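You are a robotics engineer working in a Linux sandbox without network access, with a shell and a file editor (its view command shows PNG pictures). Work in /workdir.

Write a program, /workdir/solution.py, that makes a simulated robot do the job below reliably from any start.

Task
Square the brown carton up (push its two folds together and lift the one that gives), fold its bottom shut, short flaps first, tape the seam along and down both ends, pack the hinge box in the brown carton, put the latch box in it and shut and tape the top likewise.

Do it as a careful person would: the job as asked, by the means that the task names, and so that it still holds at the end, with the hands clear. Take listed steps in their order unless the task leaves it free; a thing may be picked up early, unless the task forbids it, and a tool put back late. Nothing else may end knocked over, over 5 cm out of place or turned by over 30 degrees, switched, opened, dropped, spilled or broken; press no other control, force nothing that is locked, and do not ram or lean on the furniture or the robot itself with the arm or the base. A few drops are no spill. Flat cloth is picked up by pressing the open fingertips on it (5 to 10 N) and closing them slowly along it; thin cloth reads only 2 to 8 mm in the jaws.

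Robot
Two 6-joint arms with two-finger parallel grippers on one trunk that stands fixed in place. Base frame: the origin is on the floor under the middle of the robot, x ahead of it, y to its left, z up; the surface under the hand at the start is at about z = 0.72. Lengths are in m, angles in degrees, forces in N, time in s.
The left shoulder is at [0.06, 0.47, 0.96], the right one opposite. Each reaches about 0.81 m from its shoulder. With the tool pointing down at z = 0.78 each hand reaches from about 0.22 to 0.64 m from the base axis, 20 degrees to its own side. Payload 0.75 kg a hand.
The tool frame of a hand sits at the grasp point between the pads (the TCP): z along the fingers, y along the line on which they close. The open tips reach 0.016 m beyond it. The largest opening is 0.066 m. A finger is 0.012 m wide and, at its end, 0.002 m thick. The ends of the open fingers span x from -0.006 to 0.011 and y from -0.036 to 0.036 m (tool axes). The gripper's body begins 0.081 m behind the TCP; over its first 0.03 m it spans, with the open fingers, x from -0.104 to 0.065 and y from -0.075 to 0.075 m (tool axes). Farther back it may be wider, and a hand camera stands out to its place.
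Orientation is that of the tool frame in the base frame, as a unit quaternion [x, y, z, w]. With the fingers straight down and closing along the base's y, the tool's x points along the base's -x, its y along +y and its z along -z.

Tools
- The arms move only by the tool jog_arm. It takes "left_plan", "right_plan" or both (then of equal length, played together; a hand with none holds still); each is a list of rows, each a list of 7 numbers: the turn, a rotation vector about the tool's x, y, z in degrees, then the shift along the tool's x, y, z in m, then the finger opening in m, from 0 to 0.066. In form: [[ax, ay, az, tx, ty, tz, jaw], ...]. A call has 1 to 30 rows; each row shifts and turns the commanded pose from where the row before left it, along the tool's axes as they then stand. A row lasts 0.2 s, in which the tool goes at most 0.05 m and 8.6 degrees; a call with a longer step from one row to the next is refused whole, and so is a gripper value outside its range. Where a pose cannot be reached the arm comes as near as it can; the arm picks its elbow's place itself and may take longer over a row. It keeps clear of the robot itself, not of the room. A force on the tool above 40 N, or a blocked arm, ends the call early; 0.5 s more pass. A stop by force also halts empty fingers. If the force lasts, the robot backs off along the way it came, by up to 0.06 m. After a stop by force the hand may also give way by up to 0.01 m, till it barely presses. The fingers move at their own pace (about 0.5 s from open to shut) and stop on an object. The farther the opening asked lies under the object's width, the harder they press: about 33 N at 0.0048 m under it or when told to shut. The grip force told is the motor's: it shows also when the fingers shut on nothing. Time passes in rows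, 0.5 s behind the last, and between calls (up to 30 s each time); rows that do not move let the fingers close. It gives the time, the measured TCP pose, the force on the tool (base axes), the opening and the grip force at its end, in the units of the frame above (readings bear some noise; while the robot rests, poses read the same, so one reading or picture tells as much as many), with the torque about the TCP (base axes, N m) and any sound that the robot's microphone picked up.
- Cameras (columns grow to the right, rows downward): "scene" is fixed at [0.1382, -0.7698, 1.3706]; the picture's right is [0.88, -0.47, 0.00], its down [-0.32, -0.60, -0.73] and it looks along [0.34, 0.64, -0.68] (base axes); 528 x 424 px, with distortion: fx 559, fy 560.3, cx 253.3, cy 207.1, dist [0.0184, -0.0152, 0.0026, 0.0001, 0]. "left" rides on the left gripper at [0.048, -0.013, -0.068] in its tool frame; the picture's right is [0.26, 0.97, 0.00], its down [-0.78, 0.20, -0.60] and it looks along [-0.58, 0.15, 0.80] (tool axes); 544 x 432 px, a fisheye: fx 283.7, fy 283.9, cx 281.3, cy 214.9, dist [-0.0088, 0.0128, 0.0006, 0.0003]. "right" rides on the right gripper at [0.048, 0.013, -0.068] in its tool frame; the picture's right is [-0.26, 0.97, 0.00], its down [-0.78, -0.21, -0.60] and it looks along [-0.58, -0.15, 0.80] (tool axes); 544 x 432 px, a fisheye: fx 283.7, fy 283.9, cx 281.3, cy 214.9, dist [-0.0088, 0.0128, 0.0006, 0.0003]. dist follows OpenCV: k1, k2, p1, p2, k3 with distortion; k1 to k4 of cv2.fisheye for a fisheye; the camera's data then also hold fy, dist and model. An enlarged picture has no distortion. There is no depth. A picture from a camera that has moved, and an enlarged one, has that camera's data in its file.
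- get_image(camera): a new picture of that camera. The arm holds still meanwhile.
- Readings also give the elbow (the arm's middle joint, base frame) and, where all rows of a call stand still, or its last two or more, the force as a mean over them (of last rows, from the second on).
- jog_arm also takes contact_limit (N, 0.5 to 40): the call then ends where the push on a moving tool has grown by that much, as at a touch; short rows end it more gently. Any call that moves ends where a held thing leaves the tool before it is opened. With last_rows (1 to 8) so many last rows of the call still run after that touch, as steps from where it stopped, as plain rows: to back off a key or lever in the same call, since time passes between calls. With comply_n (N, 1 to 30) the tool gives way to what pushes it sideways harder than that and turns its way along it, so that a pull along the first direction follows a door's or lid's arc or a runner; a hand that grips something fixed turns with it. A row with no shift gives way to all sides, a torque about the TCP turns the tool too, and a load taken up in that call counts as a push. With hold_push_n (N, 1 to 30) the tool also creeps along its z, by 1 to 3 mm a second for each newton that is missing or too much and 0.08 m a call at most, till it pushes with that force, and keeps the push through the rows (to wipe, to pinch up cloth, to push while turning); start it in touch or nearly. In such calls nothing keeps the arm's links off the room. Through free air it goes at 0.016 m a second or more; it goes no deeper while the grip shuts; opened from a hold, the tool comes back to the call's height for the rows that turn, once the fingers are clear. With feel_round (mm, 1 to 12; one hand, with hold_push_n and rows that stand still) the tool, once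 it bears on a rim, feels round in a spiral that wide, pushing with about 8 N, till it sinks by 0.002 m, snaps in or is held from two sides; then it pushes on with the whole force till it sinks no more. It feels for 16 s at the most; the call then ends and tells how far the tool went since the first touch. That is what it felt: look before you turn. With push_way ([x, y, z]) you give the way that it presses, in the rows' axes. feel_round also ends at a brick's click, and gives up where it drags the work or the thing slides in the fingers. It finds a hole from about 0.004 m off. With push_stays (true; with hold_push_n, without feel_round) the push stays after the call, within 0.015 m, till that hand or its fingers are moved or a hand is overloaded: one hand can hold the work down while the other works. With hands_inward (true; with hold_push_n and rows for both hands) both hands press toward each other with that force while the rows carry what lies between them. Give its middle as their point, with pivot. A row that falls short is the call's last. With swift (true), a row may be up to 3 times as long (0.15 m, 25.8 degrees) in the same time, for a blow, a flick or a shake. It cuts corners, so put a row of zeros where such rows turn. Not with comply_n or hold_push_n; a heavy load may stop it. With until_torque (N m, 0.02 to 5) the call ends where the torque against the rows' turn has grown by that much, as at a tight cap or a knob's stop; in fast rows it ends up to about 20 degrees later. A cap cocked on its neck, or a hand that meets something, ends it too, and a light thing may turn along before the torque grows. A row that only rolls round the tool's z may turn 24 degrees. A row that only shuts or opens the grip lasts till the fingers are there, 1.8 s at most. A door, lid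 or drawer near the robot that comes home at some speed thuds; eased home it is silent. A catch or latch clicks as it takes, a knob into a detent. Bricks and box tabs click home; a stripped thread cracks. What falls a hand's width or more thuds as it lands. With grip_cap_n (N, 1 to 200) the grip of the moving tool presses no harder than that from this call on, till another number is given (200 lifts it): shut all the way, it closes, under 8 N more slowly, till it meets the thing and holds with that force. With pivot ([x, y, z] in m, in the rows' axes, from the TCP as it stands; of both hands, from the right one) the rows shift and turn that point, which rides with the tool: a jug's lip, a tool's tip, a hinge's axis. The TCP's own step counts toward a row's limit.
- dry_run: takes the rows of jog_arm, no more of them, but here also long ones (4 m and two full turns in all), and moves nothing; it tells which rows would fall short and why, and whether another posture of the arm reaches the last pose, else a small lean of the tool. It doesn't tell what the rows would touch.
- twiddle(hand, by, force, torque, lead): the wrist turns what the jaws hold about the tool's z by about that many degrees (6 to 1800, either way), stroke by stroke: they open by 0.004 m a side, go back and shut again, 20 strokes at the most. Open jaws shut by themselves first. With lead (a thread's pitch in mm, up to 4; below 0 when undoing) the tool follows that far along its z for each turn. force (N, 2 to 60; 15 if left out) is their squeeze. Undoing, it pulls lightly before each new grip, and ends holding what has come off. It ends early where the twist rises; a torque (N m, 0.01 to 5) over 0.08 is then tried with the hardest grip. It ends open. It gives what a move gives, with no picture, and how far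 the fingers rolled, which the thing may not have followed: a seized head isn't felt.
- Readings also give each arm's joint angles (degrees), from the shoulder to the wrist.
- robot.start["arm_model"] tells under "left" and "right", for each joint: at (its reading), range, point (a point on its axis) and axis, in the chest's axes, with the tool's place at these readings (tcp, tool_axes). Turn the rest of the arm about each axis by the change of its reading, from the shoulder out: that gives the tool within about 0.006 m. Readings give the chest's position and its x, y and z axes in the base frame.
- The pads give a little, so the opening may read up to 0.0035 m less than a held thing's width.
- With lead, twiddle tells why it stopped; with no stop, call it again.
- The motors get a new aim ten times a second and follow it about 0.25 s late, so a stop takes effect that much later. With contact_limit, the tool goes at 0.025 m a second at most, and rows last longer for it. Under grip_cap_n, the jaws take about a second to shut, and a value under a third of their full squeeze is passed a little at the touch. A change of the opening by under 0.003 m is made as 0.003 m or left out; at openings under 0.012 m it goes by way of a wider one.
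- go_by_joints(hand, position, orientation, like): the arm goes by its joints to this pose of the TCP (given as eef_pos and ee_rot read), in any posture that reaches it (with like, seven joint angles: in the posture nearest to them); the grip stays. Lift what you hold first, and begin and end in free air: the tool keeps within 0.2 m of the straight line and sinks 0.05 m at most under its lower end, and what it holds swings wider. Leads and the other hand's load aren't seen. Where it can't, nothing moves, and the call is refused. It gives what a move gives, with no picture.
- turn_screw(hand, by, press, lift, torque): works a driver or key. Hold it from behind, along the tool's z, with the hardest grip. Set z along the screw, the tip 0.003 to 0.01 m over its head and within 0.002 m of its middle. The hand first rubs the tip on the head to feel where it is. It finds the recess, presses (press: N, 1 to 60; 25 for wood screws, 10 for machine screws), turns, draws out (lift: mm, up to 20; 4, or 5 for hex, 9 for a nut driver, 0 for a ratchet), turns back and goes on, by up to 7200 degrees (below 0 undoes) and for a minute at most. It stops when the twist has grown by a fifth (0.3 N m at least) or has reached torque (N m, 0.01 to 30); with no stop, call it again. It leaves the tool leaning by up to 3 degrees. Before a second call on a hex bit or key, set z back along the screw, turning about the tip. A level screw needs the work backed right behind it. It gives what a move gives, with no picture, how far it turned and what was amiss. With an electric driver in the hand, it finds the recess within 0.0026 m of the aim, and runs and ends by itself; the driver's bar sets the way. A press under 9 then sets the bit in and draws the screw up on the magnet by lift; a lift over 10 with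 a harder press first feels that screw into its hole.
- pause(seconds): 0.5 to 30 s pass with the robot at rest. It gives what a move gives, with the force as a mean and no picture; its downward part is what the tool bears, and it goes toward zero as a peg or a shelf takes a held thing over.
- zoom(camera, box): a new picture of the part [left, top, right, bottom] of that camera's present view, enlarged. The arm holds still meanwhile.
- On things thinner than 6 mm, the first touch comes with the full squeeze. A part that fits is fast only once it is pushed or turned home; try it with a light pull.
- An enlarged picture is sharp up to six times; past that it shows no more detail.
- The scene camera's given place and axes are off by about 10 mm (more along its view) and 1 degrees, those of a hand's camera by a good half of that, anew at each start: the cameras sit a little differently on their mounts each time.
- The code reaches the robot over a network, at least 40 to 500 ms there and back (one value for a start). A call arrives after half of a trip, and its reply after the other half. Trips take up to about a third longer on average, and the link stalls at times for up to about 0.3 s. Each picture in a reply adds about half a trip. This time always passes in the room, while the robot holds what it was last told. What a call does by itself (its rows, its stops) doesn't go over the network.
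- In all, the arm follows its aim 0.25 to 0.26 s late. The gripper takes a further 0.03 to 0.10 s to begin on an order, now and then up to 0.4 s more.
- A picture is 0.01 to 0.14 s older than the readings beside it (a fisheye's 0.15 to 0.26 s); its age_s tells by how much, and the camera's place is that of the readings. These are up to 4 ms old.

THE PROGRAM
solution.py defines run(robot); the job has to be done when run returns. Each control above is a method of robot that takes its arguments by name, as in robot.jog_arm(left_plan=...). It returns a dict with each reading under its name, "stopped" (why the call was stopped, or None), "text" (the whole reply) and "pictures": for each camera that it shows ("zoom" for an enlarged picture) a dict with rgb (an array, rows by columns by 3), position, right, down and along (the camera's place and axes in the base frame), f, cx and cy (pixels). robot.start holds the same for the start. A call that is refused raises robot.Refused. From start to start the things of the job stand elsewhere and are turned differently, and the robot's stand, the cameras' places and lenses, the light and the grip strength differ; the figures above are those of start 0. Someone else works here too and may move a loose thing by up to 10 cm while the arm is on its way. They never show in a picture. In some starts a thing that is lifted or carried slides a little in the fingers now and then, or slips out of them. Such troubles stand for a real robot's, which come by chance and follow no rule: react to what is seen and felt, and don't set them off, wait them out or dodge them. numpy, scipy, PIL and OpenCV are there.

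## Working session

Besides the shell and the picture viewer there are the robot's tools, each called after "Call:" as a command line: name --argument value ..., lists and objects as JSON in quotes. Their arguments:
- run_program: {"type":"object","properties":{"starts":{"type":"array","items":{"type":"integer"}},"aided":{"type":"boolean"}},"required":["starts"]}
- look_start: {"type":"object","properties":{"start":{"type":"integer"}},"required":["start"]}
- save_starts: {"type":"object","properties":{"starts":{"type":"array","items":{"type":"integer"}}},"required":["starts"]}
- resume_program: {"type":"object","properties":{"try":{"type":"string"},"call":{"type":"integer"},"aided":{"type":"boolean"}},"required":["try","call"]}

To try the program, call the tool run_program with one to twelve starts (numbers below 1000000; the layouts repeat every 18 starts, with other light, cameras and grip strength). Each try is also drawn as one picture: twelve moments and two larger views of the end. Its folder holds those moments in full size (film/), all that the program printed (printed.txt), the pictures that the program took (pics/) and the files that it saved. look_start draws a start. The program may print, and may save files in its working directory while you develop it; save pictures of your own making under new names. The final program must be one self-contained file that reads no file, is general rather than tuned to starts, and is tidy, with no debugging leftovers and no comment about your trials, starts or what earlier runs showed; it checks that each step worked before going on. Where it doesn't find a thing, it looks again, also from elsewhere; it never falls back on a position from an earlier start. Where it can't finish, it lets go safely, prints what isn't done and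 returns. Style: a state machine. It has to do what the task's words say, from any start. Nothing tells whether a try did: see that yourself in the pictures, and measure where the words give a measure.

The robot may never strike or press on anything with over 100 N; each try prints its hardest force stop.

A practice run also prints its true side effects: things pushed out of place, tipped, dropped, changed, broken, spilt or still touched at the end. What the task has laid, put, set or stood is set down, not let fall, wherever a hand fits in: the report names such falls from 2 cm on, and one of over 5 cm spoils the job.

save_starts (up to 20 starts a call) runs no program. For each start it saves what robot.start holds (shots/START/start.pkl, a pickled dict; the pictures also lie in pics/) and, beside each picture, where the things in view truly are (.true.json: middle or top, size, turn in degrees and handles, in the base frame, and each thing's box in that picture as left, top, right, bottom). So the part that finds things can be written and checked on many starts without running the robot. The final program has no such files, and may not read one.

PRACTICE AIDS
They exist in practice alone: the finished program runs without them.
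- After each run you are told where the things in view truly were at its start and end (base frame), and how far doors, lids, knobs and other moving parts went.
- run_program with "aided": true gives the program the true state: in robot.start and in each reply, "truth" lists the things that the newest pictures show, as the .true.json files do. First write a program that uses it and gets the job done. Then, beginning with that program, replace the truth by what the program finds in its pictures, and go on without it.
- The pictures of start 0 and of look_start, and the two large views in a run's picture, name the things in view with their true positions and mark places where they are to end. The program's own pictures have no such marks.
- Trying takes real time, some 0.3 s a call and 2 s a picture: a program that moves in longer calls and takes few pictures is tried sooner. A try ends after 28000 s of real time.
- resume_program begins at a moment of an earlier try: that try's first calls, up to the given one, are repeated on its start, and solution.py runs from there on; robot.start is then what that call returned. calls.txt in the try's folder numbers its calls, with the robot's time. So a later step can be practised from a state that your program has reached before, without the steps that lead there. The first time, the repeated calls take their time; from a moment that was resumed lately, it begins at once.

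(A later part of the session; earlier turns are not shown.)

```bash
cd /workdir/fin; cat m3*.py m4*.py
```

```text
# ---------------------------------------------------------------- pictures

def told_pose(picture):
    u, _, v = np.linalg.svd(np.column_stack([picture['right'], picture['down'], picture['along']]))
    return pose(picture['position'], u @ v)


def pierced(origin, rays, solids):
    """How far along each ray it enters the nearest solid (infinity if none). A solid is six planes: n.p <= d."""
    rate = np.einsum('rk,spk->rsp', rays, solids[..., :3]) + 1e-12
    crossing = (solids[..., 3] - solids[..., :3] @ origin) / rate
    enter = np.where(rate < 0, crossing, 0).max(-1)
    leave = np.where(rate > 0, crossing, np.inf).min(-1)
    return np.where(enter < leave, enter, np.inf).min(-1)


def fingers(gap, margin=0.004):
    """The two fingers as solids in the tool frame."""
    return np.array([[[0, 0, 1, 0.016 + margin], [0, 0, -1, 0.09], [1, 0, 0.2, 0.014 + margin],
                      [-1, 0, 0.24, 0.01 + margin], [0, -s, 0, -gap / 2 + margin], [0, s, 0.5, gap / 2 + 0.011 + margin]]
                     for s in (1, -1)])


class View:
    """A picture of a hand's fisheye camera, with the joint readings at which it was taken."""

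    def __init__(self, hand, picture, reading, tool, mount, gap):
        self.hand, self.reading, self.tool, self.mount, self.gap = hand, reading, tool, mount, gap
        self.rgb = np.asarray(picture['rgb'])
        self.focal = np.array([picture['f'], picture['fy']])
        self.centre = np.array([picture['cx'], picture['cy']])
        self.bend = np.array(picture['dist'], float)
        self.layers = {}

    @property
    def pose(self):
        return self.tool @ self.mount

    def widening(self, angle):
        k, square = self.bend, angle * angle
        return 1 + square * (k[0] + square * (k[1] + square * (k[2] + square * k[3])))

    def pixels(self, points, camera=None):
        local = apply(inverse(self.pose if camera is None else camera), points)
        across = np.maximum(np.hypot(local[..., 0], local[..., 1]), 1e-9)
        angle = np.arctan2(across, local[..., 2])
        return local[..., :2] * (angle * self.widening(angle) / across)[..., None] * self.focal + self.centre

    def on_level(self, pixel, z):
        """Where the ray of a pixel meets a level plane."""
        plane = (np.asarray(pixel, float) - self.centre) / self.focal
        angle = np.linalg.norm(plane) / self.widening(np.linalg.norm(plane))
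        ray = self.pose[:3, :3] @ [*unit(plane) * math.sin(angle), math.cos(angle)]
        return self.pose[:3, 3] + ray * (z - self.pose[2, 3]) / min(ray[2], -1e-3)

    def shows(self, points):
        """Which points lie in the picture and are not behind the fingers."""
        pixels = self.pixels(points)
        inside = ((pixels > 4) & (pixels < np.array(self.rgb.shape[1::-1]) - 5)).all(-1)
        inside &= np.linalg.norm(pixels - self.centre, axis=-1) < 1.02 * self.focal[0]
        rays = apply(inverse(self.tool), points) - self.mount[:3, 3]
        return inside & (pierced(self.mount[:3, 3], rays, fingers(self.gap)) > 1)
# ---------------------------------------------------------------- shapes of the things
# A shape is a list of blocks, each a pose and three half sizes.

CARD = 0.0035
LONG, SHORT = 0.11, 0.075  # half the inner length and width of the carton
LONG_HINGE, SHORT_HINGE = 0.0455, 0.042  # from the middle of a wall to the hinges of its flaps
FLAP = 0.076
END = LONG + CARD  # the outer face of an end wall
FLAT, SQUARE = 2.0, 90.0  # the angle between two walls
UPRIGHT, FOLDED = (0, 0, 0, 0), (90, 90, 90, 90)


def carton(frame, shear, upper=UPRIGHT, lower=UPRIGHT):
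    """x runs along the seam, z through the tube. The flaps, at +x, -x, +y and -y, turn inward from 0."""
    across = np.array([-cos(shear), sin(shear), 0])
    length = np.array([1.0, 0, 0])
    walls = ((length * LONG, across, SHORT, SHORT_HINGE), (-length * LONG, -across, SHORT, SHORT_HINGE),
             (across * SHORT, -length, LONG, LONG_HINGE), (-across * SHORT, length, LONG, LONG_HINGE))
    blocks = []
    for (middle, along, half, hinge), *angles in zip(walls, upper, lower):
        inward = np.cross(UP, along)
        wall = frame @ pose(middle - inward * CARD / 2, np.column_stack([along, inward, UP]))
        blocks.append((wall, (half, CARD / 2, hinge)))
        for end, angle in zip((1, -1), angles):
            flap = wall @ pose([0, 0, end * hinge], rx(-end * angle)) @ pose([0, 0, end * FLAP / 2])
            blocks.append((flap, (half - 0.003, CARD / 2, FLAP / 2)))
    return blocks


def lying(values, far_flaps=UPRIGHT):
    """The carton on a long wall: x, y, heading, shear."""
    return carton(on_table(values) @ pose([0, 0, CARD + SHORT * sin(values[3])], rx(90)), values[3], lower=far_flaps)


def flat(values):
    return lying([*values[:3], FLAT])


ON_SIDE, ON_FLAPS, ON_BOTTOM = SHORT + CARD, LONG_HINGE + FLAP, LONG_HINGE + CARD / 2  # heights of the carton's middle


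@dataclass(frozen=True)
class Carton:
    """The carton as it was seen, or as it is expected after a step. The angles are those of its upper flaps."""
    place: tuple
    height: float
    shear: float = SQUARE
    shorts: tuple = (0, 0)
    longs: tuple = (0, 0)
    shut: bool = False

    @property
    def mouth(self):
        return raised(on_table(self.place), self.height + SHORT_HINGE)

    @property
    def values(self):
        return np.array([*self.place, self.shear, *self.shorts, *self.longs], float)

    def sheared(self, shear):
        """The carton with the wall that it lies on in the same place, at another angle."""
        x, y, _ = apply(on_table(self.place), [SHORT * (cos(self.shear) - cos(shear)), 0, 0])
        return replace(self, place=(x, y, self.place[2]), shear=shear)

    def shape(self, values):
        if self.height == ON_SIDE:
            return lying(values[:4], FOLDED if self.shut else UPRIGHT)
        lower = UPRIGHT if self.height == ON_FLAPS else FOLDED
        return carton(raised(on_table(values), self.height), values[3], FOLDED if self.shut else values[4:], lower)


@dataclass(frozen=True)
class Thing:
    """A loose thing, and how it lies on the table. Things of the same name are equal."""
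    name: str
    colour: str = field(compare=False)
    size: tuple = field(default=None, compare=False)
    place: tuple = field(default=None, compare=False)
    tipped: bool = field(default=False, compare=False)

    def frame(self, place=None):
        return raised(on_table(self.place if place is None else place), self.height / 2)

    def shape(self, place=None):
        return self.parts(self.frame(place))


class Box(Thing):
    """x runs along it. Tipped, it lies on a narrow side."""
    hand, opening, weight, middle = 'left', OPEN, 0, (0, 0, 0)

    @property
    def width(self):
        return self.size[2 if self.tipped else 1]

    @property
    def height(self):
        return self.size[1 if self.tipped else 2]

    def parts(self, frame):
        return [(frame, np.array([self.size[0], self.width, self.height]) / 2)]


class Gun(Thing):
    """x runs from the handle to the roller. Tipped, it lies on its roll with the side plate up."""
    hand, opening, weight, middle = 'right', 0.06, 4.5, (0.02, 0, 0)
    width, height = 0.022, 0.058

    def parts(self, frame):
        """What shows red: the hub of the roll, or the part of it beside the plate, and the handle."""
        if self.tipped:
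            return [(frame @ pose([0.0355, -0.033, 0.02]), (0.02, 0.009, 1e-4)),
                    (frame @ pose([-0.0885, 0.017, 0.003]), (0.063, 0.0105, 0.014))]
        hub = [(frame @ pose([0.0355, 0.009, 0.0255], rz(angle)), (0.036, 0.0072, 1e-4)) for angle in np.arange(8) * 22.5]
        return hub + [(frame @ pose([-0.0885, -0.017, 0.001]), (0.063, 0.0105, 0.014))]


HINGE_BOX, LATCH_BOX = BOXES = Box('hinge box', 'blue', (0.09, 0.048, 0.028)), Box('latch box', 'yellow', (0.115, 0.045, 0.034))
GUN = Gun('tape gun', 'red')


def solids_of(blocks):
    result = np.empty((len(blocks), 6, 4))
    for planes, (frame, half) in zip(result, blocks):
        planes[:, :3] = np.vstack([frame[:3, :3].T, -frame[:3, :3].T])
        planes[:, 3] = planes[:, :3] @ frame[:3, 3] + np.tile(half, 2)
    return result


@dataclass
class Outline:
    """Points on the edges of a shape, each fixed to one of its blocks."""
    block: np.ndarray
    local: np.ndarray
    outward: np.ndarray

    def __getitem__(self, chosen):
        return Outline(self.block[chosen], self.local[chosen], self.outward[chosen])

    def points(self, blocks):
        frames = np.array([frame for frame, _ in blocks])[self.block]
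        return np.einsum('nij,nj->ni', frames[:, :3, :3], self.local) + frames[:, :3, 3]


def rims(blocks, eye, spacing=0.007):
    """The outlines of the blocks, each taken by itself."""
    owner, local, outward = [], [], []
    for index, (frame, half) in enumerate(blocks):
        seen_from = apply(inverse(frame), eye)
        for k in range(3):
            count, i, j = int(2 * half[k] / spacing), (k + 1) % 3, (k + 2) % 3
            for a, b in ((1, 1), (1, -1), (-1, 1), (-1, -1)):
                if count and (a * seen_from[i] > half[i]) != (b * seen_from[j] > half[j]):
                    points = np.zeros((count, 3))
                    points[:, i], points[:, j] = a * half[i], b * half[j]
                    points[:, k] = ((np.arange(count) + 0.5) / count * 2 - 1) * half[k]
                    normal = np.zeros(3)
                    normal[i], normal[j] = points[0, j] - seen_from[j], seen_from[i] - points[0, i]
                    normal = frame[:3, :3] @ unit(normal) * np.sign(normal @ points[0])
                    owner += [index] * count
                    local.append(points)
                    outward += [normal] * count
    return Outline(np.array(owner), np.vstack(local), np.array(outward))


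def outline(blocks, eye, spacing=0.007):
    """The edges of a shape that stand against the background."""
    edges, solids = rims(blocks, eye, spacing), solids_of(blocks)
    for margin in (0.007, 0.0003):
        edges = edges[np.isinf(pierced(eye, edges.points(blocks) + edges.outward * margin - eye, solids))]
    return edges
```

```bash
cd /workdir/fin; cat m5*.py m6*.py
```

```text
# ---------------------------------------------------------------- fitting shapes to pictures

def ramp(value, low, high):
    return np.clip((value - low) / (high - low), 0, 1)


def layer(view, colour):
    """How much each pixel has of a colour, from 0 to 1. Grey things, the table above all, set the white balance."""
    if not view.layers:
        rgb = cv2.GaussianBlur(view.rgb.astype(np.float32), (0, 0), 0.7)
        grey = rgb[(rgb.min(2) > 35) & (rgb.max(2) < 220) & (rgb.min(2) > 0.72 * rgb.max(2))]
        r, g, b = np.moveaxis(rgb * (np.median(grey[:, 1:2] / grey, 0) if len(grey) else 1), 2, 0)

        def over(one, other):
            return (one - other) / (one + other + 30)

        def filled(tint):
            return cv2.morphologyEx(tint, cv2.MORPH_CLOSE, cv2.getStructuringElement(cv2.MORPH_ELLIPSE, (7, 7)))

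        card, blue, white = ramp(over(r, b), 0.06, 0.16), ramp(over(b, r), 0.1, 0.22), ramp(rgb.max(2), 175, 215)
        by_blue = cv2.dilate(blue, np.ones((31, 31)))
        view.layers = {'bright': (rgb[..., 0] + rgb[..., 1]) / 300,
                       'reddish': np.log(r + 25),
                       'bluish': np.log(b + 25),
                       'card': card,
                       'lit card': np.maximum(card, white),
                       'yellow': filled(np.maximum(card, white * (1 - by_blue))),
                       'blue': filled(np.maximum(blue, white * by_blue)),
                       'red': filled(ramp(over(r, g), 0.08, 0.2) * ramp(over(g, b), 0.13, 0.07)),
                       'pure yellow': ramp(over(g, b) - over(r, g), 0.13, 0.2),
                       'pure blue': blue}
    return view.layers[colour]


def lookup(image, pixels, order=1):
    return map_coordinates(image, [pixels[..., 1], pixels[..., 0]], order=order, prefilter=False)


@dataclass
class Match:
    """Where the points of an outline were found in a picture, and how many were looked for."""
    edges: Outline
    pixels: np.ndarray
    normals: np.ndarray
    sought: int

    def misses(self, view, blocks):
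        return ((view.pixels(self.edges.points(blocks)) - self.pixels) * self.normals).sum(1)


def match(view, blocks, colour, radius):
    """Looks across the outline, so many pixels to each side, for the place where the colour ends."""
    edges = outline(blocks, view.pose[:3, 3])
    edges = edges[view.shows(edges.points(blocks))]
    points = edges.points(blocks)
    pixels = view.pixels(points)
    normals = unit(view.pixels(points + edges.outward * 1e-3) - pixels)
    steps = np.arange(-radius - 2, radius + 2.1, 0.5)
    profile = lookup(layer(view, colour), pixels[:, None] + normals[:, None] * steps[:, None])
    drop, steps = profile[:, :-6] - profile[:, 6:], steps[3:-3]
    best = 1 + np.argmax((drop * (1 - 0.3 * np.abs(steps) / radius))[:, 1:-1], 1)
    before, peak, after = (drop[np.arange(len(best)), best + i] for i in (-1, 0, 1))
    along = steps[best] + 0.25 * np.clip((before - after) / np.minimum(before - 2 * peak + after, -1e-6), -1, 1)
    found = peak > 0.3
    return Match(edges[found], (pixels + normals * along[:, None])[found], normals[found], len(found))


def solve(misses, values, expected, spread, tolerance):
    """One robust least-squares step; the values are drawn toward the expected ones as their spread allows."""
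    now, step = misses(values), np.zeros(len(values))
    slope = np.column_stack([(misses(values + 1e-3 * nudge) - now) / 1e-3 for nudge in np.diag(spread)])
    for scale in tolerance * np.array([4, 2, 1, 1, 1]):
        weighted = slope.T / (1 + ((now + slope @ step) / scale) ** 2)
        step = -np.linalg.solve(weighted @ slope + np.eye(len(values)), weighted @ now + (values - expected) / spread)
    return values + step * spread


def agreement(view, blocks, colour, radius=2):
    """How many points of the outline lie on an edge in the picture, and how many are in view."""
    found = match(view, blocks, colour, radius)
    return np.array([(np.abs(found.misses(view, blocks)) < radius).sum(), found.sought])


def refine(shape, values, spread, views, colour, radii):
    values = expected = np.array(values, float)
    for radius in radii:
        matches = [match(view, shape(values), colour, radius) for view in views]

        def misses(trial):
            blocks = shape(trial)
            return np.concatenate([found.misses(view, blocks) for view, found in zip(views, matches)])

        values = solve(misses, values, expected, np.array(spread), max(0.7, radius / 4))
    return values


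def contrast(view, blocks, colour, margin, shifts=np.zeros((1, 3))):
    """For each shift of a shape: by how much more the colour shows just inside its outline than just outside."""
    edges = outline(blocks, view.pose[:3, 3])
    edges = edges[::max(1, len(edges.block) // 60)]
    points = edges.points(blocks) + shifts[:, None]
    inner, outer = (lookup(layer(view, colour), view.pixels(points + edges.outward * side), 0) for side in (-margin, margin))
    return (inner - outer).mean(1)


def search(shape, values, views, colour, reach, turn, margin):
    """The best place on a grid within that reach and turn of the given one, and its score."""
    radius = max(np.linalg.norm(frame[:2, 3] - values[:2]) + max(half) for frame, half in shape(values))
    steps = np.linspace(-reach, reach, 2 * math.ceil(reach / margin / 1.3) + 1)
    shifts = np.array([(x, y, 0) for x in steps for y in steps])
    best = (-1, values)
    for by in np.linspace(-turn, turn, 2 * math.ceil(math.radians(turn) * radius / margin / 1.3) + 1):
        trial = np.array(values, float)
        trial[2] += by
        scores = np.mean([contrast(view, shape(trial), colour, margin, shifts) for view in views], 0)
        trial[:2] += shifts[scores.argmax(), :2]
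        if scores.max() > best[0]:
            best = (scores.max(), trial)
    return best


def patches(view, colour, z, count=3):
    """Where the largest patches of a colour would lie at that height, if that is on the table."""
    _, _, sizes, middles = cv2.connectedComponentsWithStats((layer(view, colour) > 0.5).astype(np.uint8))
    points = [view.on_level(middles[1 + i], z) for i in np.argsort(-sizes[1:, 4]) if sizes[1 + i, 4] > 40]
    return [point[:2] for point in points if 0.1 < point[0] < 0.72 and abs(point[1]) < 0.85][:count]


def settled(thing, view, place, radius):
    """The thing fitted near a place; the share of its outline that is in view, and the share of that on an edge."""
    _, place = search(thing.shape, place, [view], thing.colour, 0.01, 10, 0.004)
    thing = replace(thing, place=tuple(refine(thing.shape, place, [0.02, 0.02, 10], [view], thing.colour, (8, 5, 3))))
    on_edge, in_view = agreement(view, thing.shape(), thing.colour, radius)
    return thing, in_view / len(outline(thing.shape(), view.pose[:3, 3]).block), on_edge / max(in_view, 1)


def locate(thing, view):
    """The thing as it lies anywhere on the table; None unless the view shows most of it."""
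    if thing == GUN:
        seeds, reach, turn = [(*point, 0) for point in patches(view, 'red', TABLE + 0.04, 2)], 0.1, 180
    else:
        seeds, reach, turn = [(x, y, 0) for x in np.arange(0.22, 0.7, 0.14) for y in np.arange(-0.3, 0.5, 0.14)], 0.07, 90
    best, found = 0.65, None
    for stance, doubt in ((replace(thing, tipped=False), 0), (replace(thing, tipped=True), 0.12)):
        rough = [search(stance.shape, seed, [view], thing.colour, reach, turn, 0.009) for seed in seeds]
        for score, place in sorted(rough, key=lambda one: -one[0])[:3]:
            if score > 0.2 and best < 0.85:
                fitted, in_view, on_edge = settled(stance, view, place, 3)
                if in_view > 0.85 and on_edge - doubt > best:
                    best, found = on_edge - doubt, fitted
        if best >= 0.85:
            break
    return found


def locate_again(thing, view, reach):
    """The thing seen from close by; it must still lie within that reach of its place."""
    _, place = search(thing.shape, thing.place, [view], thing.colour, reach, 12, 0.009)
    fitted, in_view, on_edge = settled(thing, view, place, 5)
    if in_view < 0.4 or on_edge < 0.6 or not near(fitted.place, thing.place, reach + 0.003, 15):
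        raise StepFailed(f'the {thing.name} is not where it was')
    return fitted


def locate_held(thing, view, grip):
    """The hand's pose in the frame of the thing that it holds, which may have slid or turned between the pads."""
    def shape(values):
        return thing.parts(view.tool @ pose([values[0], 0, values[1]], ry(values[2])) @ inverse(grip))

    slides = np.array([(x, 0, z) for x in np.linspace(-0.018, 0.018, 13) for z in np.linspace(-0.009, 0.018, 10)])
    turns = np.arange(-21, 22, 3)
    scores = np.array([contrast(view, shape([0, 0, turn]), thing.colour, 0.003, slides @ view.tool[:3, :3].T) for turn in turns])
    scores -= 0.002 * np.abs(turns)[:, None] + 3 * np.linalg.norm(slides, axis=1)
    turn, slide = np.unravel_index(scores.argmax(), scores.shape)
    values = refine(shape, [*slides[slide, ::2], turns[turn]], [0.01, 0.01, 5], [view], thing.colour, (16, 10, 6))
    on_edge, in_view = agreement(view, shape(values), thing.colour, 7)
    if on_edge <= 0.5 * in_view:
        raise StepFailed(f'the {thing.name} does not sit in the jaws as it should')
    return grip @ inverse(pose([values[0], 0, values[1]], ry(values[2])))


def shows_inside(view, mouth, box):
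    """Whether a box's colour shows over some square centimetres within the mouth of the carton."""
    points = apply(mouth, [(x, y, -0.02) for x in np.arange(-0.104, 0.105, 0.002) for y in np.arange(-0.07, 0.071, 0.002)])
    return lookup(layer(view, f'pure {box.colour}'), view.pixels(points[view.shows(points)])).sum() * 0.002 ** 2 > 2e-4


def locate_flat(view, expected):
    score, place = rough_flat(view)
    if score < 0.35:
        raise StepFailed('the flat carton is not in view')
    place[2] = expected[2] + wrap(place[2] - expected[2], 180)
    return refine(flat_faces, place, [0.02, 0.02, 10], [view], 'bright', (8, 5, 3))


def check_flat(view, place):
    on_edge, in_view = agreement(view, flat_faces(place), 'card', 9)
    if on_edge <= 0.5 * in_view:
        raise StepFailed('the flat carton is not where it was')


def sharpness(view, edges, blocks):
    """For each edge point in view, from 0 to 1: how much the picture changes across it, with card on its inner side."""
    edges = edges[view.shows(edges.points(blocks))]
    points = edges.points(blocks)
    pixels = view.pixels(points)
    normals = unit(view.pixels(points + edges.outward * 1e-3) - pixels)
    across = pixels[:, None] + normals[:, None] * np.arange(-3, 2.1)[:, None]
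    change = np.max([np.ptp(lookup(layer(view, tone), across), axis=1) for tone in ('reddish', 'bluish')], 0)
    return ramp(change, 0.06, 0.25) * ramp(lookup(layer(view, 'lit card'), pixels - 5 * normals), 0, 0.5)


def flap_evidence(view, blocks, index):
    """How well the three free edges of one of the carton's upper flaps show. Seen edge on, a flap tells nothing."""
    flap, eye = blocks[index:index + 1], view.pose[:3, 3]
    facing = abs(unit(apply(inverse(flap[0][0]), eye))[1])
    edges = rims(flap, eye)
    edges = edges[edges.local[:, 2] > 0.008 - FLAP / 2]
    edges = edges[pierced(eye, edges.points(flap) + edges.outward * 5e-4 - eye, solids_of(blocks)) > 0.99]
    return (sharpness(view, edges, flap) - 0.55).sum() * ramp(facing, 0.08, 0.2)


def fit_carton(views, guess, reach, turn):
    """Fits the carton in one stance. Returns how sharply its outline shows, from 0 to 1, and the carton."""
    values, spread = guess.values, [0.02, 0.02, 10, 10]
    for reach, turn, margin in ((reach, turn, 0.016), (0.012, 5, 0.006)):
        _, values = search(guess.shape, values, views, 'card', reach, turn, margin)
    values = refine(guess.shape, values, spread + [10] * 4, views, 'card', (12, 8, 5, 3))
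    if guess.height != ON_SIDE and not guess.shut:
        for flap in (2, 3, 0, 1):
            def evidence(angle):
                blocks = guess.shape([*values[:4 + flap], angle, *values[5 + flap:]])
                return sum(flap_evidence(view, blocks, 3 * flap + 1) for view in views) - 0.05 * abs(angle - guess.values[4 + flap])

            values[4 + flap] = max(range(-60, 91, 3), key=evidence)
        values = refine(guess.shape, values, spread + [1] * 4, views, 'card', (6, 3))
    blocks = guess.shape(values)
    quality = np.concatenate([sharpness(view, outline(blocks, view.pose[:3, 3]), blocks) for view in views]).mean()
    return quality, replace(guess, place=tuple(values[:3]), shear=values[3], shorts=tuple(values[4:6]), longs=tuple(values[6:]))


def locate_carton(views, guesses):
    """The carton as it stands, if it fits one of the guesses, at its place or up to a hand's width away."""
    for reach, turn in ((0.03, 10), (0.13, 60)):
        best = (0.8, None)
        for guess in guesses:
            best = max(best, fit_carton(views, guess, reach, turn), key=lambda one: one[0])
            if best[0] > 0.92:
                break
        if best[0] > 0.86 or reach > 0.1:
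            return best[1]


def tape_tints(views, mouth):
    """By how much the seam, and the left and right ends below it, are yellower than the card beside them."""
    def band(view, x, z):
        points = apply(mouth, [(x, y, z) for y in (-0.007, 0.007, -0.045, 0.045)])
        pixels, shown = view.pixels(points), view.shows(points)
        tints = lookup(layer(view, 'reddish'), pixels) - lookup(layer(view, 'bluish'), pixels)
        return tints[:2].min() - tints[2:][shown[2:]].min() if shown[:2].all() and shown[2:].any() else -1

    seam = min(max(band(view, x, 0.005) for view in views) for x in np.linspace(-0.095, 0.095, 9))
    return seam, *(min(band(view, side * END, z) for z in (-0.012, -0.028)) for view, side in zip(views, SIDE.values()))


# ---------------------------------------------------------------- finding the arms' offsets

def flat_faces(values):
    """The faces of the flat carton that look up; its cut edges are too dark to count."""
    return [(frame @ pose([0, np.sign(frame[2, 1]) * half[1], 0]), (half[0], 1e-5, half[2])) for frame, half in flat(values)]


def slot_darkness(views, place):
    """The slots between the flaps lie off the middle, and so tell the flat carton's two ends apart."""
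    along = np.array([(LONG - SHORT, side * y, 0.0115) for side in (1, -1) for y in np.arange(0.055, 0.115, 0.01)])
    points = apply(on_table(place), along[:, None] + np.arange(-0.008, 0.0081, 0.002)[:, None] * [1, 0, 0])
    dips = [np.ptp(lookup(layer(view, 'bright'), view.pixels(points[view.shows(points[:, 4])])), axis=1) for view in views]
    return np.concatenate(dips).sum()


def rough_flat(view):
    """A score and a place for the flat carton from a single view."""
    for seed in patches(view, 'card', TABLE + 0.01, 1):
        _, place = search(flat_faces, (*seed, 90), [view], 'card', 0.14, 90, 0.02)
        return search(flat_faces, place, [view], 'card', 0.02, 6, 0.008)
    return 0, None


class Calibration:
    """Each arm's joint offsets and the small errors of its stand and its camera, found from views of the flat carton."""

    # For each hand: six offsets, the camera's shift and turn, the stand's shift and tilt. Last: how far light bleeds.
    SPREAD = [2, 2, 2, 3, 3, 3, 0.004, 0.004, 0.004, 0.5, 0.5, 0.5, 0.002, 0.002, 0.003, 0.4, 0.4] * 2 + [0.5]

    def __init__(self, mounts):
        self.mounts = dict(mounts)
        self.values = np.zeros(len(self.SPREAD))
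        self.rounds = []

    def errors(self, hand, values):
        """The joint offsets, the stand's true pose and the camera's true mount."""
        own = values[:34].reshape(2, 17)[list(SIDE).index(hand)]
        stand = pose(shoulder(hand) + own[12:15], turned([*own[15:], 0])) @ pose(-shoulder(hand))
        return own[:6], stand, self.mounts[hand] @ pose(own[6:9], turned(own[9:12]))

    def correct(self, views, values):
        errors = {hand: self.errors(hand, values) for hand in SIDE}
        for view in views:
            offset, stand, view.mount = errors[view.hand]
            view.tool = stand @ forward(view.hand, view.reading + offset)

    def improve(self, rounds, values, tolerance):
        def misses(trial):
            result = []
            for (views, matches), place in zip(rounds, trial[35:].reshape(-1, 3)):
                self.correct(views, trial)
                blocks = flat_faces(place)
                result += [found.misses(view, blocks) + trial[34] for view, found in zip(views, matches)]
            return np.concatenate(result)

        expected = np.concatenate([np.zeros(35), values[35:]])
        values = solve(misses, values, expected, np.array(self.SPREAD + [0.1, 0.1, 30] * len(rounds)), tolerance)
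        self.correct(rounds[-1][0], values)
        return values

    def add(self, views):
        """Takes in views of the flat carton lying in one place, and returns that place."""
        rough = [rough_flat(view) for view in views]
        places = [place for score, place in rough if score > 0.35]
        if len(places) < len(views) / 2:
            raise StepFailed('the flat carton is not in view')
        place = min(places, key=lambda one: sum(math.dist(one[:2], other[:2]) + abs(wrap(one[2] - other[2], 180)) / 300
                                                for other in places))
        guesses = [[*own[:2], place[2] + wrap(own[2] - place[2], 180)] if score > 0.35 else place for score, own in rough]
        matches = [match(view, flat_faces(guess), 'bright', 10) for view, guess in zip(views, guesses)]
        values = np.concatenate([self.values, place])
        for tolerance in (10, 4):
            values = self.improve([*self.rounds, (views, matches)], values, tolerance)
        for radius in (14, 8, 4, 3, 2):
            if radius == 3 and slot_darkness(views, values[-3:] + [0, 0, 180]) > slot_darkness(views, values[-3:]):
                values[-1] += 180
            matches = [match(view, flat_faces(values[-3:]), 'bright', radius) for view in views]
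            values = self.improve([*self.rounds, (views, matches)], values, max(0.6, radius / 4))
        counts = np.array([agreement(view, flat_faces(values[-3:]), 'bright') for view in views])
        if (counts[:, 0] < 0.5 * counts[:, 1]).any():
            raise StepFailed('the views of the flat carton do not agree')
        self.values = values
        self.rounds.append((views, matches))
        return np.array([*values[-3:-1], wrap(values[-1])])


# ---------------------------------------------------------------- where the hands go to look

REST = np.array([13.0, -8, 111, 0, 77, 13])
# Joint angles that differ widely and all show the middle of the table, so that each joint's offset shows by itself.
WIDE_TOUR = {'left': [(25, 45, 50, 40, 105, -30), (30, -25, 150, 95, 45, -25), (15, 35, 85, 75, 90, 90),
                      (75, 10, 95, -15, 30, 145), (75, 15, 120, -100, 35, -5)],
             'right': [(80, 40, 70, -40, 110, -15), (80, 35, 55, -20, 105, 95), (15, 20, 80, 20, 70, 150),
                       (15, -30, 145, 65, 40, 50), (0, 25, 85, 35, 100, -15)]}
CLOSE_TOUR = {'left': [(45, 40, 60, 0, 85, -40), (0, 15, 110, 65, 95, -65), (40, 40, 45, -5, 100, -140),
                       (70, 10, 125, -85, 30, -10), (80, 40, 65, -30, 60, 70), (45, -20, 140, 100, 20, 85),
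                       (-5, 25, 100, 70, 85, 50)],
              'right': [(10, -15, 145, 70, 65, -90), (-5, -40, 135, 40, 60, -95), (35, 40, 50, -5, 105, -125),
                        (70, 0, 140, -105, 40, -90), (75, 10, 115, -35, 50, 55), (60, 45, 45, 10, 90, 120),
                        (20, 40, 80, 65, 95, 70)]}
HAND_CORNERS = np.array([(x, y, z) for xs, ys, z in (((-0.006, 0.011), (-0.036, 0.036), 0.016),
                                                     ((-0.03, 0.02), (-0.075, 0.075), -0.081),
                                                     ((-0.104, 0.065), (-0.03, 0.03), -0.075),
                                                     ((-0.104, 0.035), (-0.03, 0.03), -0.13),
                                                     ((-0.04, 0.04), (-0.04, 0.04), -0.22)) for x in xs for y in ys])
STAND_FRONT, STAND_TOP = 0.168, 0.83  # the plate that carries the arms


def easy_joints(hand, target, longest=0.57):
    """Joint angles for a pose that is well within the arm's range and clear of its stand, or None."""
    if np.linalg.norm(stretch(hand, target)) > longest:
        return None
    q, corners = joints(hand, target), apply(target, HAND_CORNERS)
    in_range = (np.minimum(q - LIMITS[:, 0], LIMITS[:, 1] - q) > [12, 5, 12, 12, 12, 12]).all() and q[4] > 18
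    clear = ((corners[:, 0] > STAND_FRONT + 0.012) | (corners[:, 2] > STAND_TOP + 0.025)).all()
    return q if in_range and clear else None


def easy_path(hand, path):
    """Whether the arm passes through all these poses in one posture."""
    angles = [easy_joints(hand, target, 0.58) for target in path]
    return all(q is not None for q in angles) and (np.abs(np.diff(angles, axis=0)) < 120).all()


def viewpoint(hand, mount, target, way, distance):
    """Joint angles at which the camera sees the target about that way, in the part of the picture above the fingers."""
    outward = unit((np.asarray(target) - shoulder(hand)) * [1, 1, 0])
    for slant in (0, 0.2, -0.2, 0.4, -0.4, 0.7):
        sight = unit(unit(way) + slant * outward)
        tools = [pose(target - sight * distance, pointing(sight, [0.6, 0.8, 0.01]) @ rz(roll) @ rx(-19)) @ inverse(mount)
                 for roll in range(0, 360, 10)]
        choices = [q for q in (easy_joints(hand, tool) for tool in tools) if q is not None]
        if choices:
            return min(choices, key=lambda q: np.linalg.norm(q - REST))
    raise StepFailed(f'the {hand} camera cannot be brought to a viewpoint')
```

```bash
cd /workdir/fin; cat m7*.py m8*.py | head -330
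```

```text
# ---------------------------------------------------------------- how the hands stand to the things
# The carton's seam runs from the right hand (side -1) to the left (side +1). Its mouth lies between the short hinges.

ROLLER, ROLLER_RADIUS = (0.1415, -0.0505, 0), 0.012
TAPING_GRIP = at([-0.027, -0.017, -0.014], ry(-45) @ DOWN @ rz(180))  # a grip is the hand's pose in the thing's frame
HOVER = 0.12


def leaning(side, lean, roll=0):
    """The axes of a hand that reaches over the carton from its own side."""
    return ry(side * lean) @ rz(90 - 90 * side) @ DOWN @ rz(roll)


def touching(point, normal, axes):
    """The pose in which the edge of the shut fingertips touches a face at that point."""
    return at(point + np.abs(np.asarray(normal) @ axes) @ [0.0085, 0.002, 0] * np.asarray(normal), axes)


def on_flat(side, along, lean=15):
    """Open fingertips on the flat carton, which slopes down to its left fold."""
    top = np.interp(along, [LONG - SHORT, LONG + SHORT], [0.0122, 0.007])
    return touching([along, 0, top], UP, leaning(side, lean, 180))


def dragging(start, end):
    """Paths that draw the flat carton to a place, and where it gets to. Only the two hands together can turn it."""
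    choices = [(end, {'left': on_flat(1, 0.1, lean), 'right': on_flat(-1, -0.1)}) for lean in (15, 30)]
    choices += [((*end[:2], start[2]), {'right': on_flat(-1, along)}) for along in (-0.02, -0.1)]
    for place, holds in choices:
        frames = [blend(on_table(start), on_table(place), share) for share in np.linspace(0, 1, 9)]
        paths = {hand: [frame @ hold for frame in frames] for hand, hold in holds.items()}
        if all(easy_path(hand, [raised(path[0], HOVER), *path, raised(path[-1], HOVER)]) for hand, path in paths.items()):
            return paths, place
    raise StepFailed('the flat carton is out of reach')


def on_flap(hinge, axes, angle, radius, gap, face=1):
    """The pose of a hand on a flap's outer (1) or inner (-1) face, and the way in which it pushes."""
    flap = hinge @ pose(axes=ry(-angle))
    normal = face * flap[:3, 0]
    return touching(apply(flap, [face * (CARD / 2 + gap), 0, radius]), normal, axes), -normal


def long_hinge(side, past_middle):
    return pose([-side * past_middle, -side * (SHORT + CARD / 2), LONG_HINGE - SHORT_HINGE], rz(-90 * side))


def folding_short(side, angle, gap=0.0, radius=0.056):
    lean = np.interp(angle, [0, 90, 120, 143], [40, 32, 24, 17])
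    return on_flap(pose([side * (LONG + CARD / 2), 0, 0], rz(90 - 90 * side)), leaning(side, lean), angle, radius, gap)


def folding_long(side, angle, gap=0.0, radius=None):
    radius = radius or np.interp(angle, [0, 90], [0.062, 0.05])
    return on_flap(long_hinge(side, 0.003), rx(side * np.interp(angle, [-10, 30], [0, 8])) @ leaning(side, 36, 14), angle, radius, gap)


def spreading_long(side, angle):
    return on_flap(long_hinge(side, 0.008), leaning(side, 30, -12), angle, 0.055, 0.0, -1)


def shoving(side, gap=0.0):
    return at([side * (END + gap + 0.002), 0, -0.022], leaning(side, 26, 90 * side))


def turning(side, tilt, axis, ends, gap=0.0):
    """Holding the carton by its end walls, tilted about an axis (y, z) and just touching the table with its lowest edge.

    The right hand's open tips turn it, the left hand's shut ones are its pivot. ends are the heights of its two ends.
    """
    edges = np.array([(0, y, z) for y in (-SHORT - CARD, SHORT + CARD) for z in ends]) @ rx(tilt).T
    point = rx(tilt) @ [side * (END + gap), *axis] - UP * edges[:, 2].min()
    if side > 0:
        return touching(point, [1, 0, 0], leaning(1, 42, 90))
    return touching(point, [-1, 0, 0], rx(tilt + 12) @ ry(14 * cos(tilt + 12)) @ pointing([1, 0, 0], [0, -1, 0]))


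def rolling(x, z, rake):
    """The pose of the gun with its roller there in the plane of the seam, raked forward by that angle."""
    return at([x, 0.004, z], ry(rake) @ pointing([0, 1, 0], [-1, 0, 0]), ROLLER)


def straddling(x, z):
    """Open fingertips that hold both long flaps down."""
    return touching([x, 0, z], UP, leaning(1, 42))


def beside_seam(z):
    """Shut fingertips that hold the carton from the far side, out of the gun's way."""
    return at([0.04, -0.056, z + 0.0056], rx(41) @ ry(18) @ rz(-90) @ DOWN)


def way_to(thing, grip):
    """The hand's poses on its way to a thing: for a look, for a look from close by, and on into the grip."""
    if thing == GUN:
        return [thing.frame() @ shifted(grip, by) for by in ([-0.02, 0, 0.16], [-0.02, 0, 0.065], [-0.012, 0, 0.012], 0)]
    return [thing.frame() @ backed(grip, by) for by in (HOVER, 0.045, 0.012, 0)]


def sliding(gun, place):
    """A grip for sliding the gun to a place, and where it gets to with that one grip."""
    turn = wrap(place[2] - gun.place[2])
    for most, flip in itertools.product((90, 45), (0, 180)):
        end = replace(gun, place=(*place[:2], gun.place[2] + np.clip(turn, -most, most)))
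        grip = at([-0.0475, -0.017, -0.012], DOWN @ rz(flip))
        if easy_path('right', way_to(gun, grip) + way_to(end, grip)[::-1]):
            return grip, end
    raise StepFailed('the tape gun is out of reach')


def carrying(box, beds, tilts=(0, 14, -14, 28, -28, 36, -36), along=0.0):
    """A grip for a box, the handiest of some frames to set it down on, and the left hand's pose for that.

    Where the box is hard to reach, the hand comes at it askew, and it turns in line as the jaws shut.
    """
    def grip_with(axes):
        return at([along, 0, box.height / 2 - 0.017], axes @ DOWN)

    choices = []
    for tilt in tilts:
        puts = [(bed, raised(bed, box.height / 2) @ grip_with(ry(-tilt))) for bed in beds]
        puts = [(bed, put, easy_joints('left', put)) for bed, put in puts]
        for yaw, lean, flip in itertools.product((0, 10, -10, 20, -20), (0, 10, -10, 18, -18), (0, 180)):
            grip = pose(axes=rz(flip)) @ grip_with(rz(yaw) @ rx(lean) @ ry(-tilt))
            hover, *_, taking = way_to(box, grip)
            first = easy_joints('left', taking, 0.588)
            if first is not None and easy_joints('left', hover, 0.588) is not None:
                reach = max(np.linalg.norm(stretch('left', taking)) - 0.55, 0)
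                cost = abs(yaw) + 2 * abs(lean) + 0.4 * abs(tilt) + 400 * reach + 0.03 * np.abs(first - REST).sum()
                choices += [(cost + 0.03 * np.abs(first - last).sum() + 40 * apart(taking, put)[0], grip, bed, put)
                            for bed, put, last in puts if last is not None]
    if not choices:
        raise StepFailed(f'the {box.name} is out of reach')
    return min(choices, key=lambda choice: choice[0])[1:]


# ---------------------------------------------------------------- what the hands do

FLAT_PLACE, FOLD_PLACE, TAPE_PLACE, GUN_PLACE = (0.41, -0.03, 90), (0.345, 0.03, 90), (0.355, -0.13, 132), (0.43, -0.55, 8)
BOX_PLACES = [(0.3, 0.33, 0), (0.3, 0.33, 180)] + [(0.54, 0.3, heading) for heading in range(0, 360, 45)]
BOTH_SHUT = {hand: SHUT for hand in SIDE}
BOTH_OPEN = {hand: OPEN for hand in SIDE}
HAND_AT = {side: hand for hand, side in SIDE.items()}
NO_PUSH = {hand: NO_FORCE for hand in SIDE}


def each(make):
    """Something for each hand, made from its side."""
    return {hand: make(side) for hand, side in SIDE.items()}


def steps(start, end, longest):
    return np.linspace(start, end, 1 + max(1, math.ceil(abs(end - start) / longest)))


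def parked(box):
    return any(near(box.place, place, 0.02, 25) for place in BOX_PLACES)


def draw_clear(arms, hand):
    """Draws a hand back along its fingers and then up above the carton, as far as the arm reaches."""
    path = [backed(arms[hand].aim, 0.02)]
    while path[-1][2, 3] < 0.96 and np.linalg.norm(stretch(hand, raised(path[-1], 0.02))) < 0.59:
        path.append(raised(path[-1], 0.02))
    arms.move({hand: path}, step=0.02)


def drag_flat(arms, place, paths):
    """Draws the flat carton over the table with the open fingertips."""
    def over(index, *heights):
        return {hand: [raised(path[index], height) for height in heights] for hand, path in paths.items()}

    arms.swing(over(0, HOVER), jaw={hand: OPEN for hand in paths}, hold=2)
    check_flat(arms.picture('right'), place)
    arms.move(over(0, 0.012), step=0.02, free=True)
    arms.move(over(0, 0.004, 0, 0), step=0.005, push={hand: -(3 if hand == 'left' else 6) * UP for hand in paths})
    arms.move({hand: path[1:] for hand, path in paths.items()}, step=0.012, turn=4)
    arms.move(over(-1, 0, 0.005), push={hand: NO_FORCE for hand in paths})
    arms.move(over(-1, HOVER))


class Squaring:
    """The hands at the two folds of the lying carton. The right fold gives: its short wall rises round a crease.

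    The right jaws stand a little open, so that the lower finger on the table sets the upper tip at the fold's height.
    """

    AXES = {'left': pointing([-0.85, 0, -1], [1, 0, -0.85]), 'right': pointing([0.8, 0, -1], [1, 0, 0.8])}
    SPAN = 0.371  # from fold to fold

    def __init__(self, arms, carton, gap):
        self.arms, self.place, self.gaps = arms, carton.sheared(0).place, {'left': SHUT, 'right': gap}
        self.frame = on_table(self.place)
        self.crease = np.array([SHORT - LONG, 0, 0.002])

    def spot(self, hand):
        return np.add(TIP, [0, self.gaps[hand] / 2, 0])

    def tip(self, hand):
        return apply(inverse(self.frame) @ self.arms[hand].pose, self.spot(hand))

    def through(self, hand, *points):
        return {hand: [self.frame @ at(point, self.AXES[hand], self.spot(hand)) for point in points]}

    def beside(self, distance, z, hands=SIDE):
        return {hand: self.through(hand, [SIDE[hand] * distance, 0, z + 0.63 * self.gaps[hand]])[hand] for hand in hands}

    def arc(self, radius, *angles, centre=None):
        centre = self.crease if centre is None else centre
        return self.through('right', *[centre + radius * np.array([-cos(angle), 0, sin(angle)]) for angle in angles])

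    def squeeze(self, force, slope=0):
        along = force * np.array([cos(slope), 0, -sin(slope)])
        return {'left': self.frame[:3, :3] @ (along * [-1, 0, 0]), 'right': self.frame[:3, :3] @ along}

    def pry(self):
        """Pushes the folds of the flat carton together and lifts the right one till the walls part."""
        arms = self.arms
        arms.swing(self.beside(0.21, 0.16), jaw=self.gaps, hold=2)
        check_flat(arms.picture('right'), self.place)
        arms.move(self.beside(0.195, 0.015), step=0.02, free=True, hold=1)
        arms.settle(*SIDE)
        arms.move(self.beside(0.194, -0.001), step=0.005, hold=1)
        if max(self.tip(hand)[2] - 0.63 * gap for hand, gap in self.gaps.items()) > 0.005:
            raise StepFailed('a fingertip has landed on the flat carton')
        far = self.tip('right') + [self.SPAN, 0, 0]
        self.crease = np.array([far[0] - 2 * LONG, 0, 0.002])
        arms.move(self.beside(far[0] - 0.003, -0.001, ['left']), step=0.003)
        arms.move(push={'left': self.squeeze(3)['left']}, hold=1)
        arms.move(self.arc(self.SPAN, 0.3, centre=far), step=0.001, push=self.squeeze(4))
        arms.move(self.arc(self.SPAN, 1, 2.5, centre=far), step=0.004, push=self.squeeze(6, 2))
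        arms.move(self.arc(self.SPAN, *[2.5] * 5, centre=far), push=self.squeeze(14, 2), hold=1)
        arms.move(self.arc(0.15, 14, 25), step=0.004, push=self.squeeze(12, 20), hold=1)
        if np.linalg.norm(self.tip('right') - self.crease) < 0.144:
            arms.move(self.arc(0.155, 14, 5), step=0.008, push=NO_PUSH)
            arms.move(self.beside(0.21, 0.004), step=0.008)
            raise StepFailed('a fingertip has slipped off its fold')
        return 25

    def join(self, shear):
        """Takes the folds of a carton that stands partly open between the fingertips."""
        outside = self.arc(0.17, shear)
        self.arms.swing({**self.beside(0.21, 0.16), 'right': [raised(outside['right'][0], 0.08)]}, jaw=self.gaps)
        self.arms.move({**self.beside(0.196, 0.002), **outside}, step=0.015, free=True)
        self.arms.move({**self.beside(0.186, 0), **self.arc(0.147, shear)}, step=0.004)
        return shear

    def bend(self, shear):
        """Bends the carton over so far that it springs back to square."""
        arms = self.arms
        arms.move(self.arc(0.147, shear + 5, shear + 10), step=0.008, push=NO_PUSH)
        arms.move(self.arc(0.147, *steps(shear + 10, 85, 10)[1:]), step=0.008)
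        arms.move(self.through('left', [0.21, 0, 0.01], [0.21, 0, 0.16]), step=0.02)
        arms.move(self.arc(0.148, 95, 105, 115, 125, 131, 137), step=0.008)
        arms.pause(3)
        arms.move(self.arc(0.152, 120, 105, 90), step=0.008)
        arms.move({'right': [raised(self.arc(0.19, 80)['right'][0], up) for up in (0, 0.06)]}, step=0.015)


def clamp(arms, hold, way, jaw, force):
    """Carries the carton between both hands, which press on its end walls.

    hold(side, stage, gap) is a hand's pose at a stage from 0 to 1; way is a list of stages and of lifts.
    """
    def through(*points):
        return each(lambda side: [raised(hold(side, stage, gap), lift) for stage, gap, lift in points])

    def inward(stage):
        return each(lambda side: force * unit(hold(side, stage, 0)[:3, 3] - hold(side, stage, 0.01)[:3, 3]))

    arms.swing(through((0, 0.035, 0.15)), jaw=jaw)
    arms.move(through((0, 0.022, 0)), free=True)
    arms.move(through((0, 0.002, 0)), step=0.008, free=True)
    arms.move(through(*[(0, 0, 0)] * 3), push=inward(0))
    arms.move(through((way[0][0], 0, way[0][1])), step=0.004)
    arms.move(through(*[(stage, 0, lift) for stage, lift in way[1:]]), step=0.013, turn=4.5, push=inward(1))
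    arms.move(through((1, 0, 0)), step=0.004)
    arms.move(through((1, 0, 0), (1, 0, 0), (1, 0.025, 0)), step=0.01, push=NO_PUSH)
    arms.move(through((1, 0.035, 0.15)))


def shove(arms, mouth, place):
    end = raised(on_table(place), mouth[2, 3] - TABLE)
    clamp(arms, lambda side, stage, gap: blend(mouth, end, stage) @ shoving(side, gap),
          [(stage, 0.006) for stage in np.linspace(0, 1, 7)], BOTH_SHUT, 13)


def turn_over(arms, start, end, tilts, axis, ends):
    def hold(side, stage, gap):
        tilt = tilts[0] + (tilts[1] - tilts[0]) * stage
        return blend(on_table(start), on_table(end), stage) @ turning(side, tilt, axis, ends, gap)

    stages = steps(0, 1, 10 / abs(tilts[1] - tilts[0]))
    clamp(arms, hold, [(stage, 0.016 if 0 < stage < 1 else 0.012) for stage in stages], {'left': SHUT, 'right': OPEN}, 12)


def sweep_flaps(arms, mouth, touch, start, end, force, step):
    """Both hands follow a pair of flaps from one angle to another, pushing harder and harder up to that force."""
    arms.move(each(lambda side: [mouth @ touch(side, angle)[0] for angle in steps(start, end, 15)[1:]]), step=step,
              push=each(lambda side: force * mouth[:3, :3] @ touch(side, end)[1]))


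def withdraw(arms, mouth, outward, up):
    arms.move(each(lambda side: [shifted(arms[HAND_AT[side]].aim, mouth[:3, :3] @ [side * outward, 0, up])]))


def spread_longs(arms, mouth, angle):
    """Bends the long flaps outward, so that the hands fit in between them."""
    arms.swing(each(lambda side: [raised(mouth @ spreading_long(side, 20)[0], 0.07)]), jaw=BOTH_SHUT)
    arms.move(each(lambda side: [mouth @ spreading_long(side, 20)[0]]), free=True)
    sweep_flaps(arms, mouth, spreading_long, 20, -angle, 6, 0.01)
    arms.pause(4)
    sweep_flaps(arms, mouth, spreading_long, -angle, -0.3 * angle, 0, 0.02)
    withdraw(arms, mouth, 0.03, 0.08)


def fold_shorts(arms, mouth):
    """Folds the short flaps in and well past level, so that they spring back to level."""
    arms.swing(each(lambda side: [raised(mouth @ folding_short(side, 0, 0.03)[0], 0.08)]), jaw=BOTH_SHUT)
    arms.move(each(lambda side: [mouth @ folding_short(side, 0, 0.02)[0]]), free=True)
    sweep_flaps(arms, mouth, folding_short, 0, 90, 6, 0.01)
    sweep_flaps(arms, mouth, folding_short, 90, 145, 13, 0.008)
    arms.pause(5)
    sweep_flaps(arms, mouth, folding_short, 145, 75, 0, 0.012)
    withdraw(arms, mouth, 0.04, 0.1)


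def fold_longs(arms, mouth, angles):
    start = dict(zip((-1, 1), angles))
    outside = each(lambda side: mouth @ folding_long(side, start[side], 0.016, FLAP + 0.006)[0])
```

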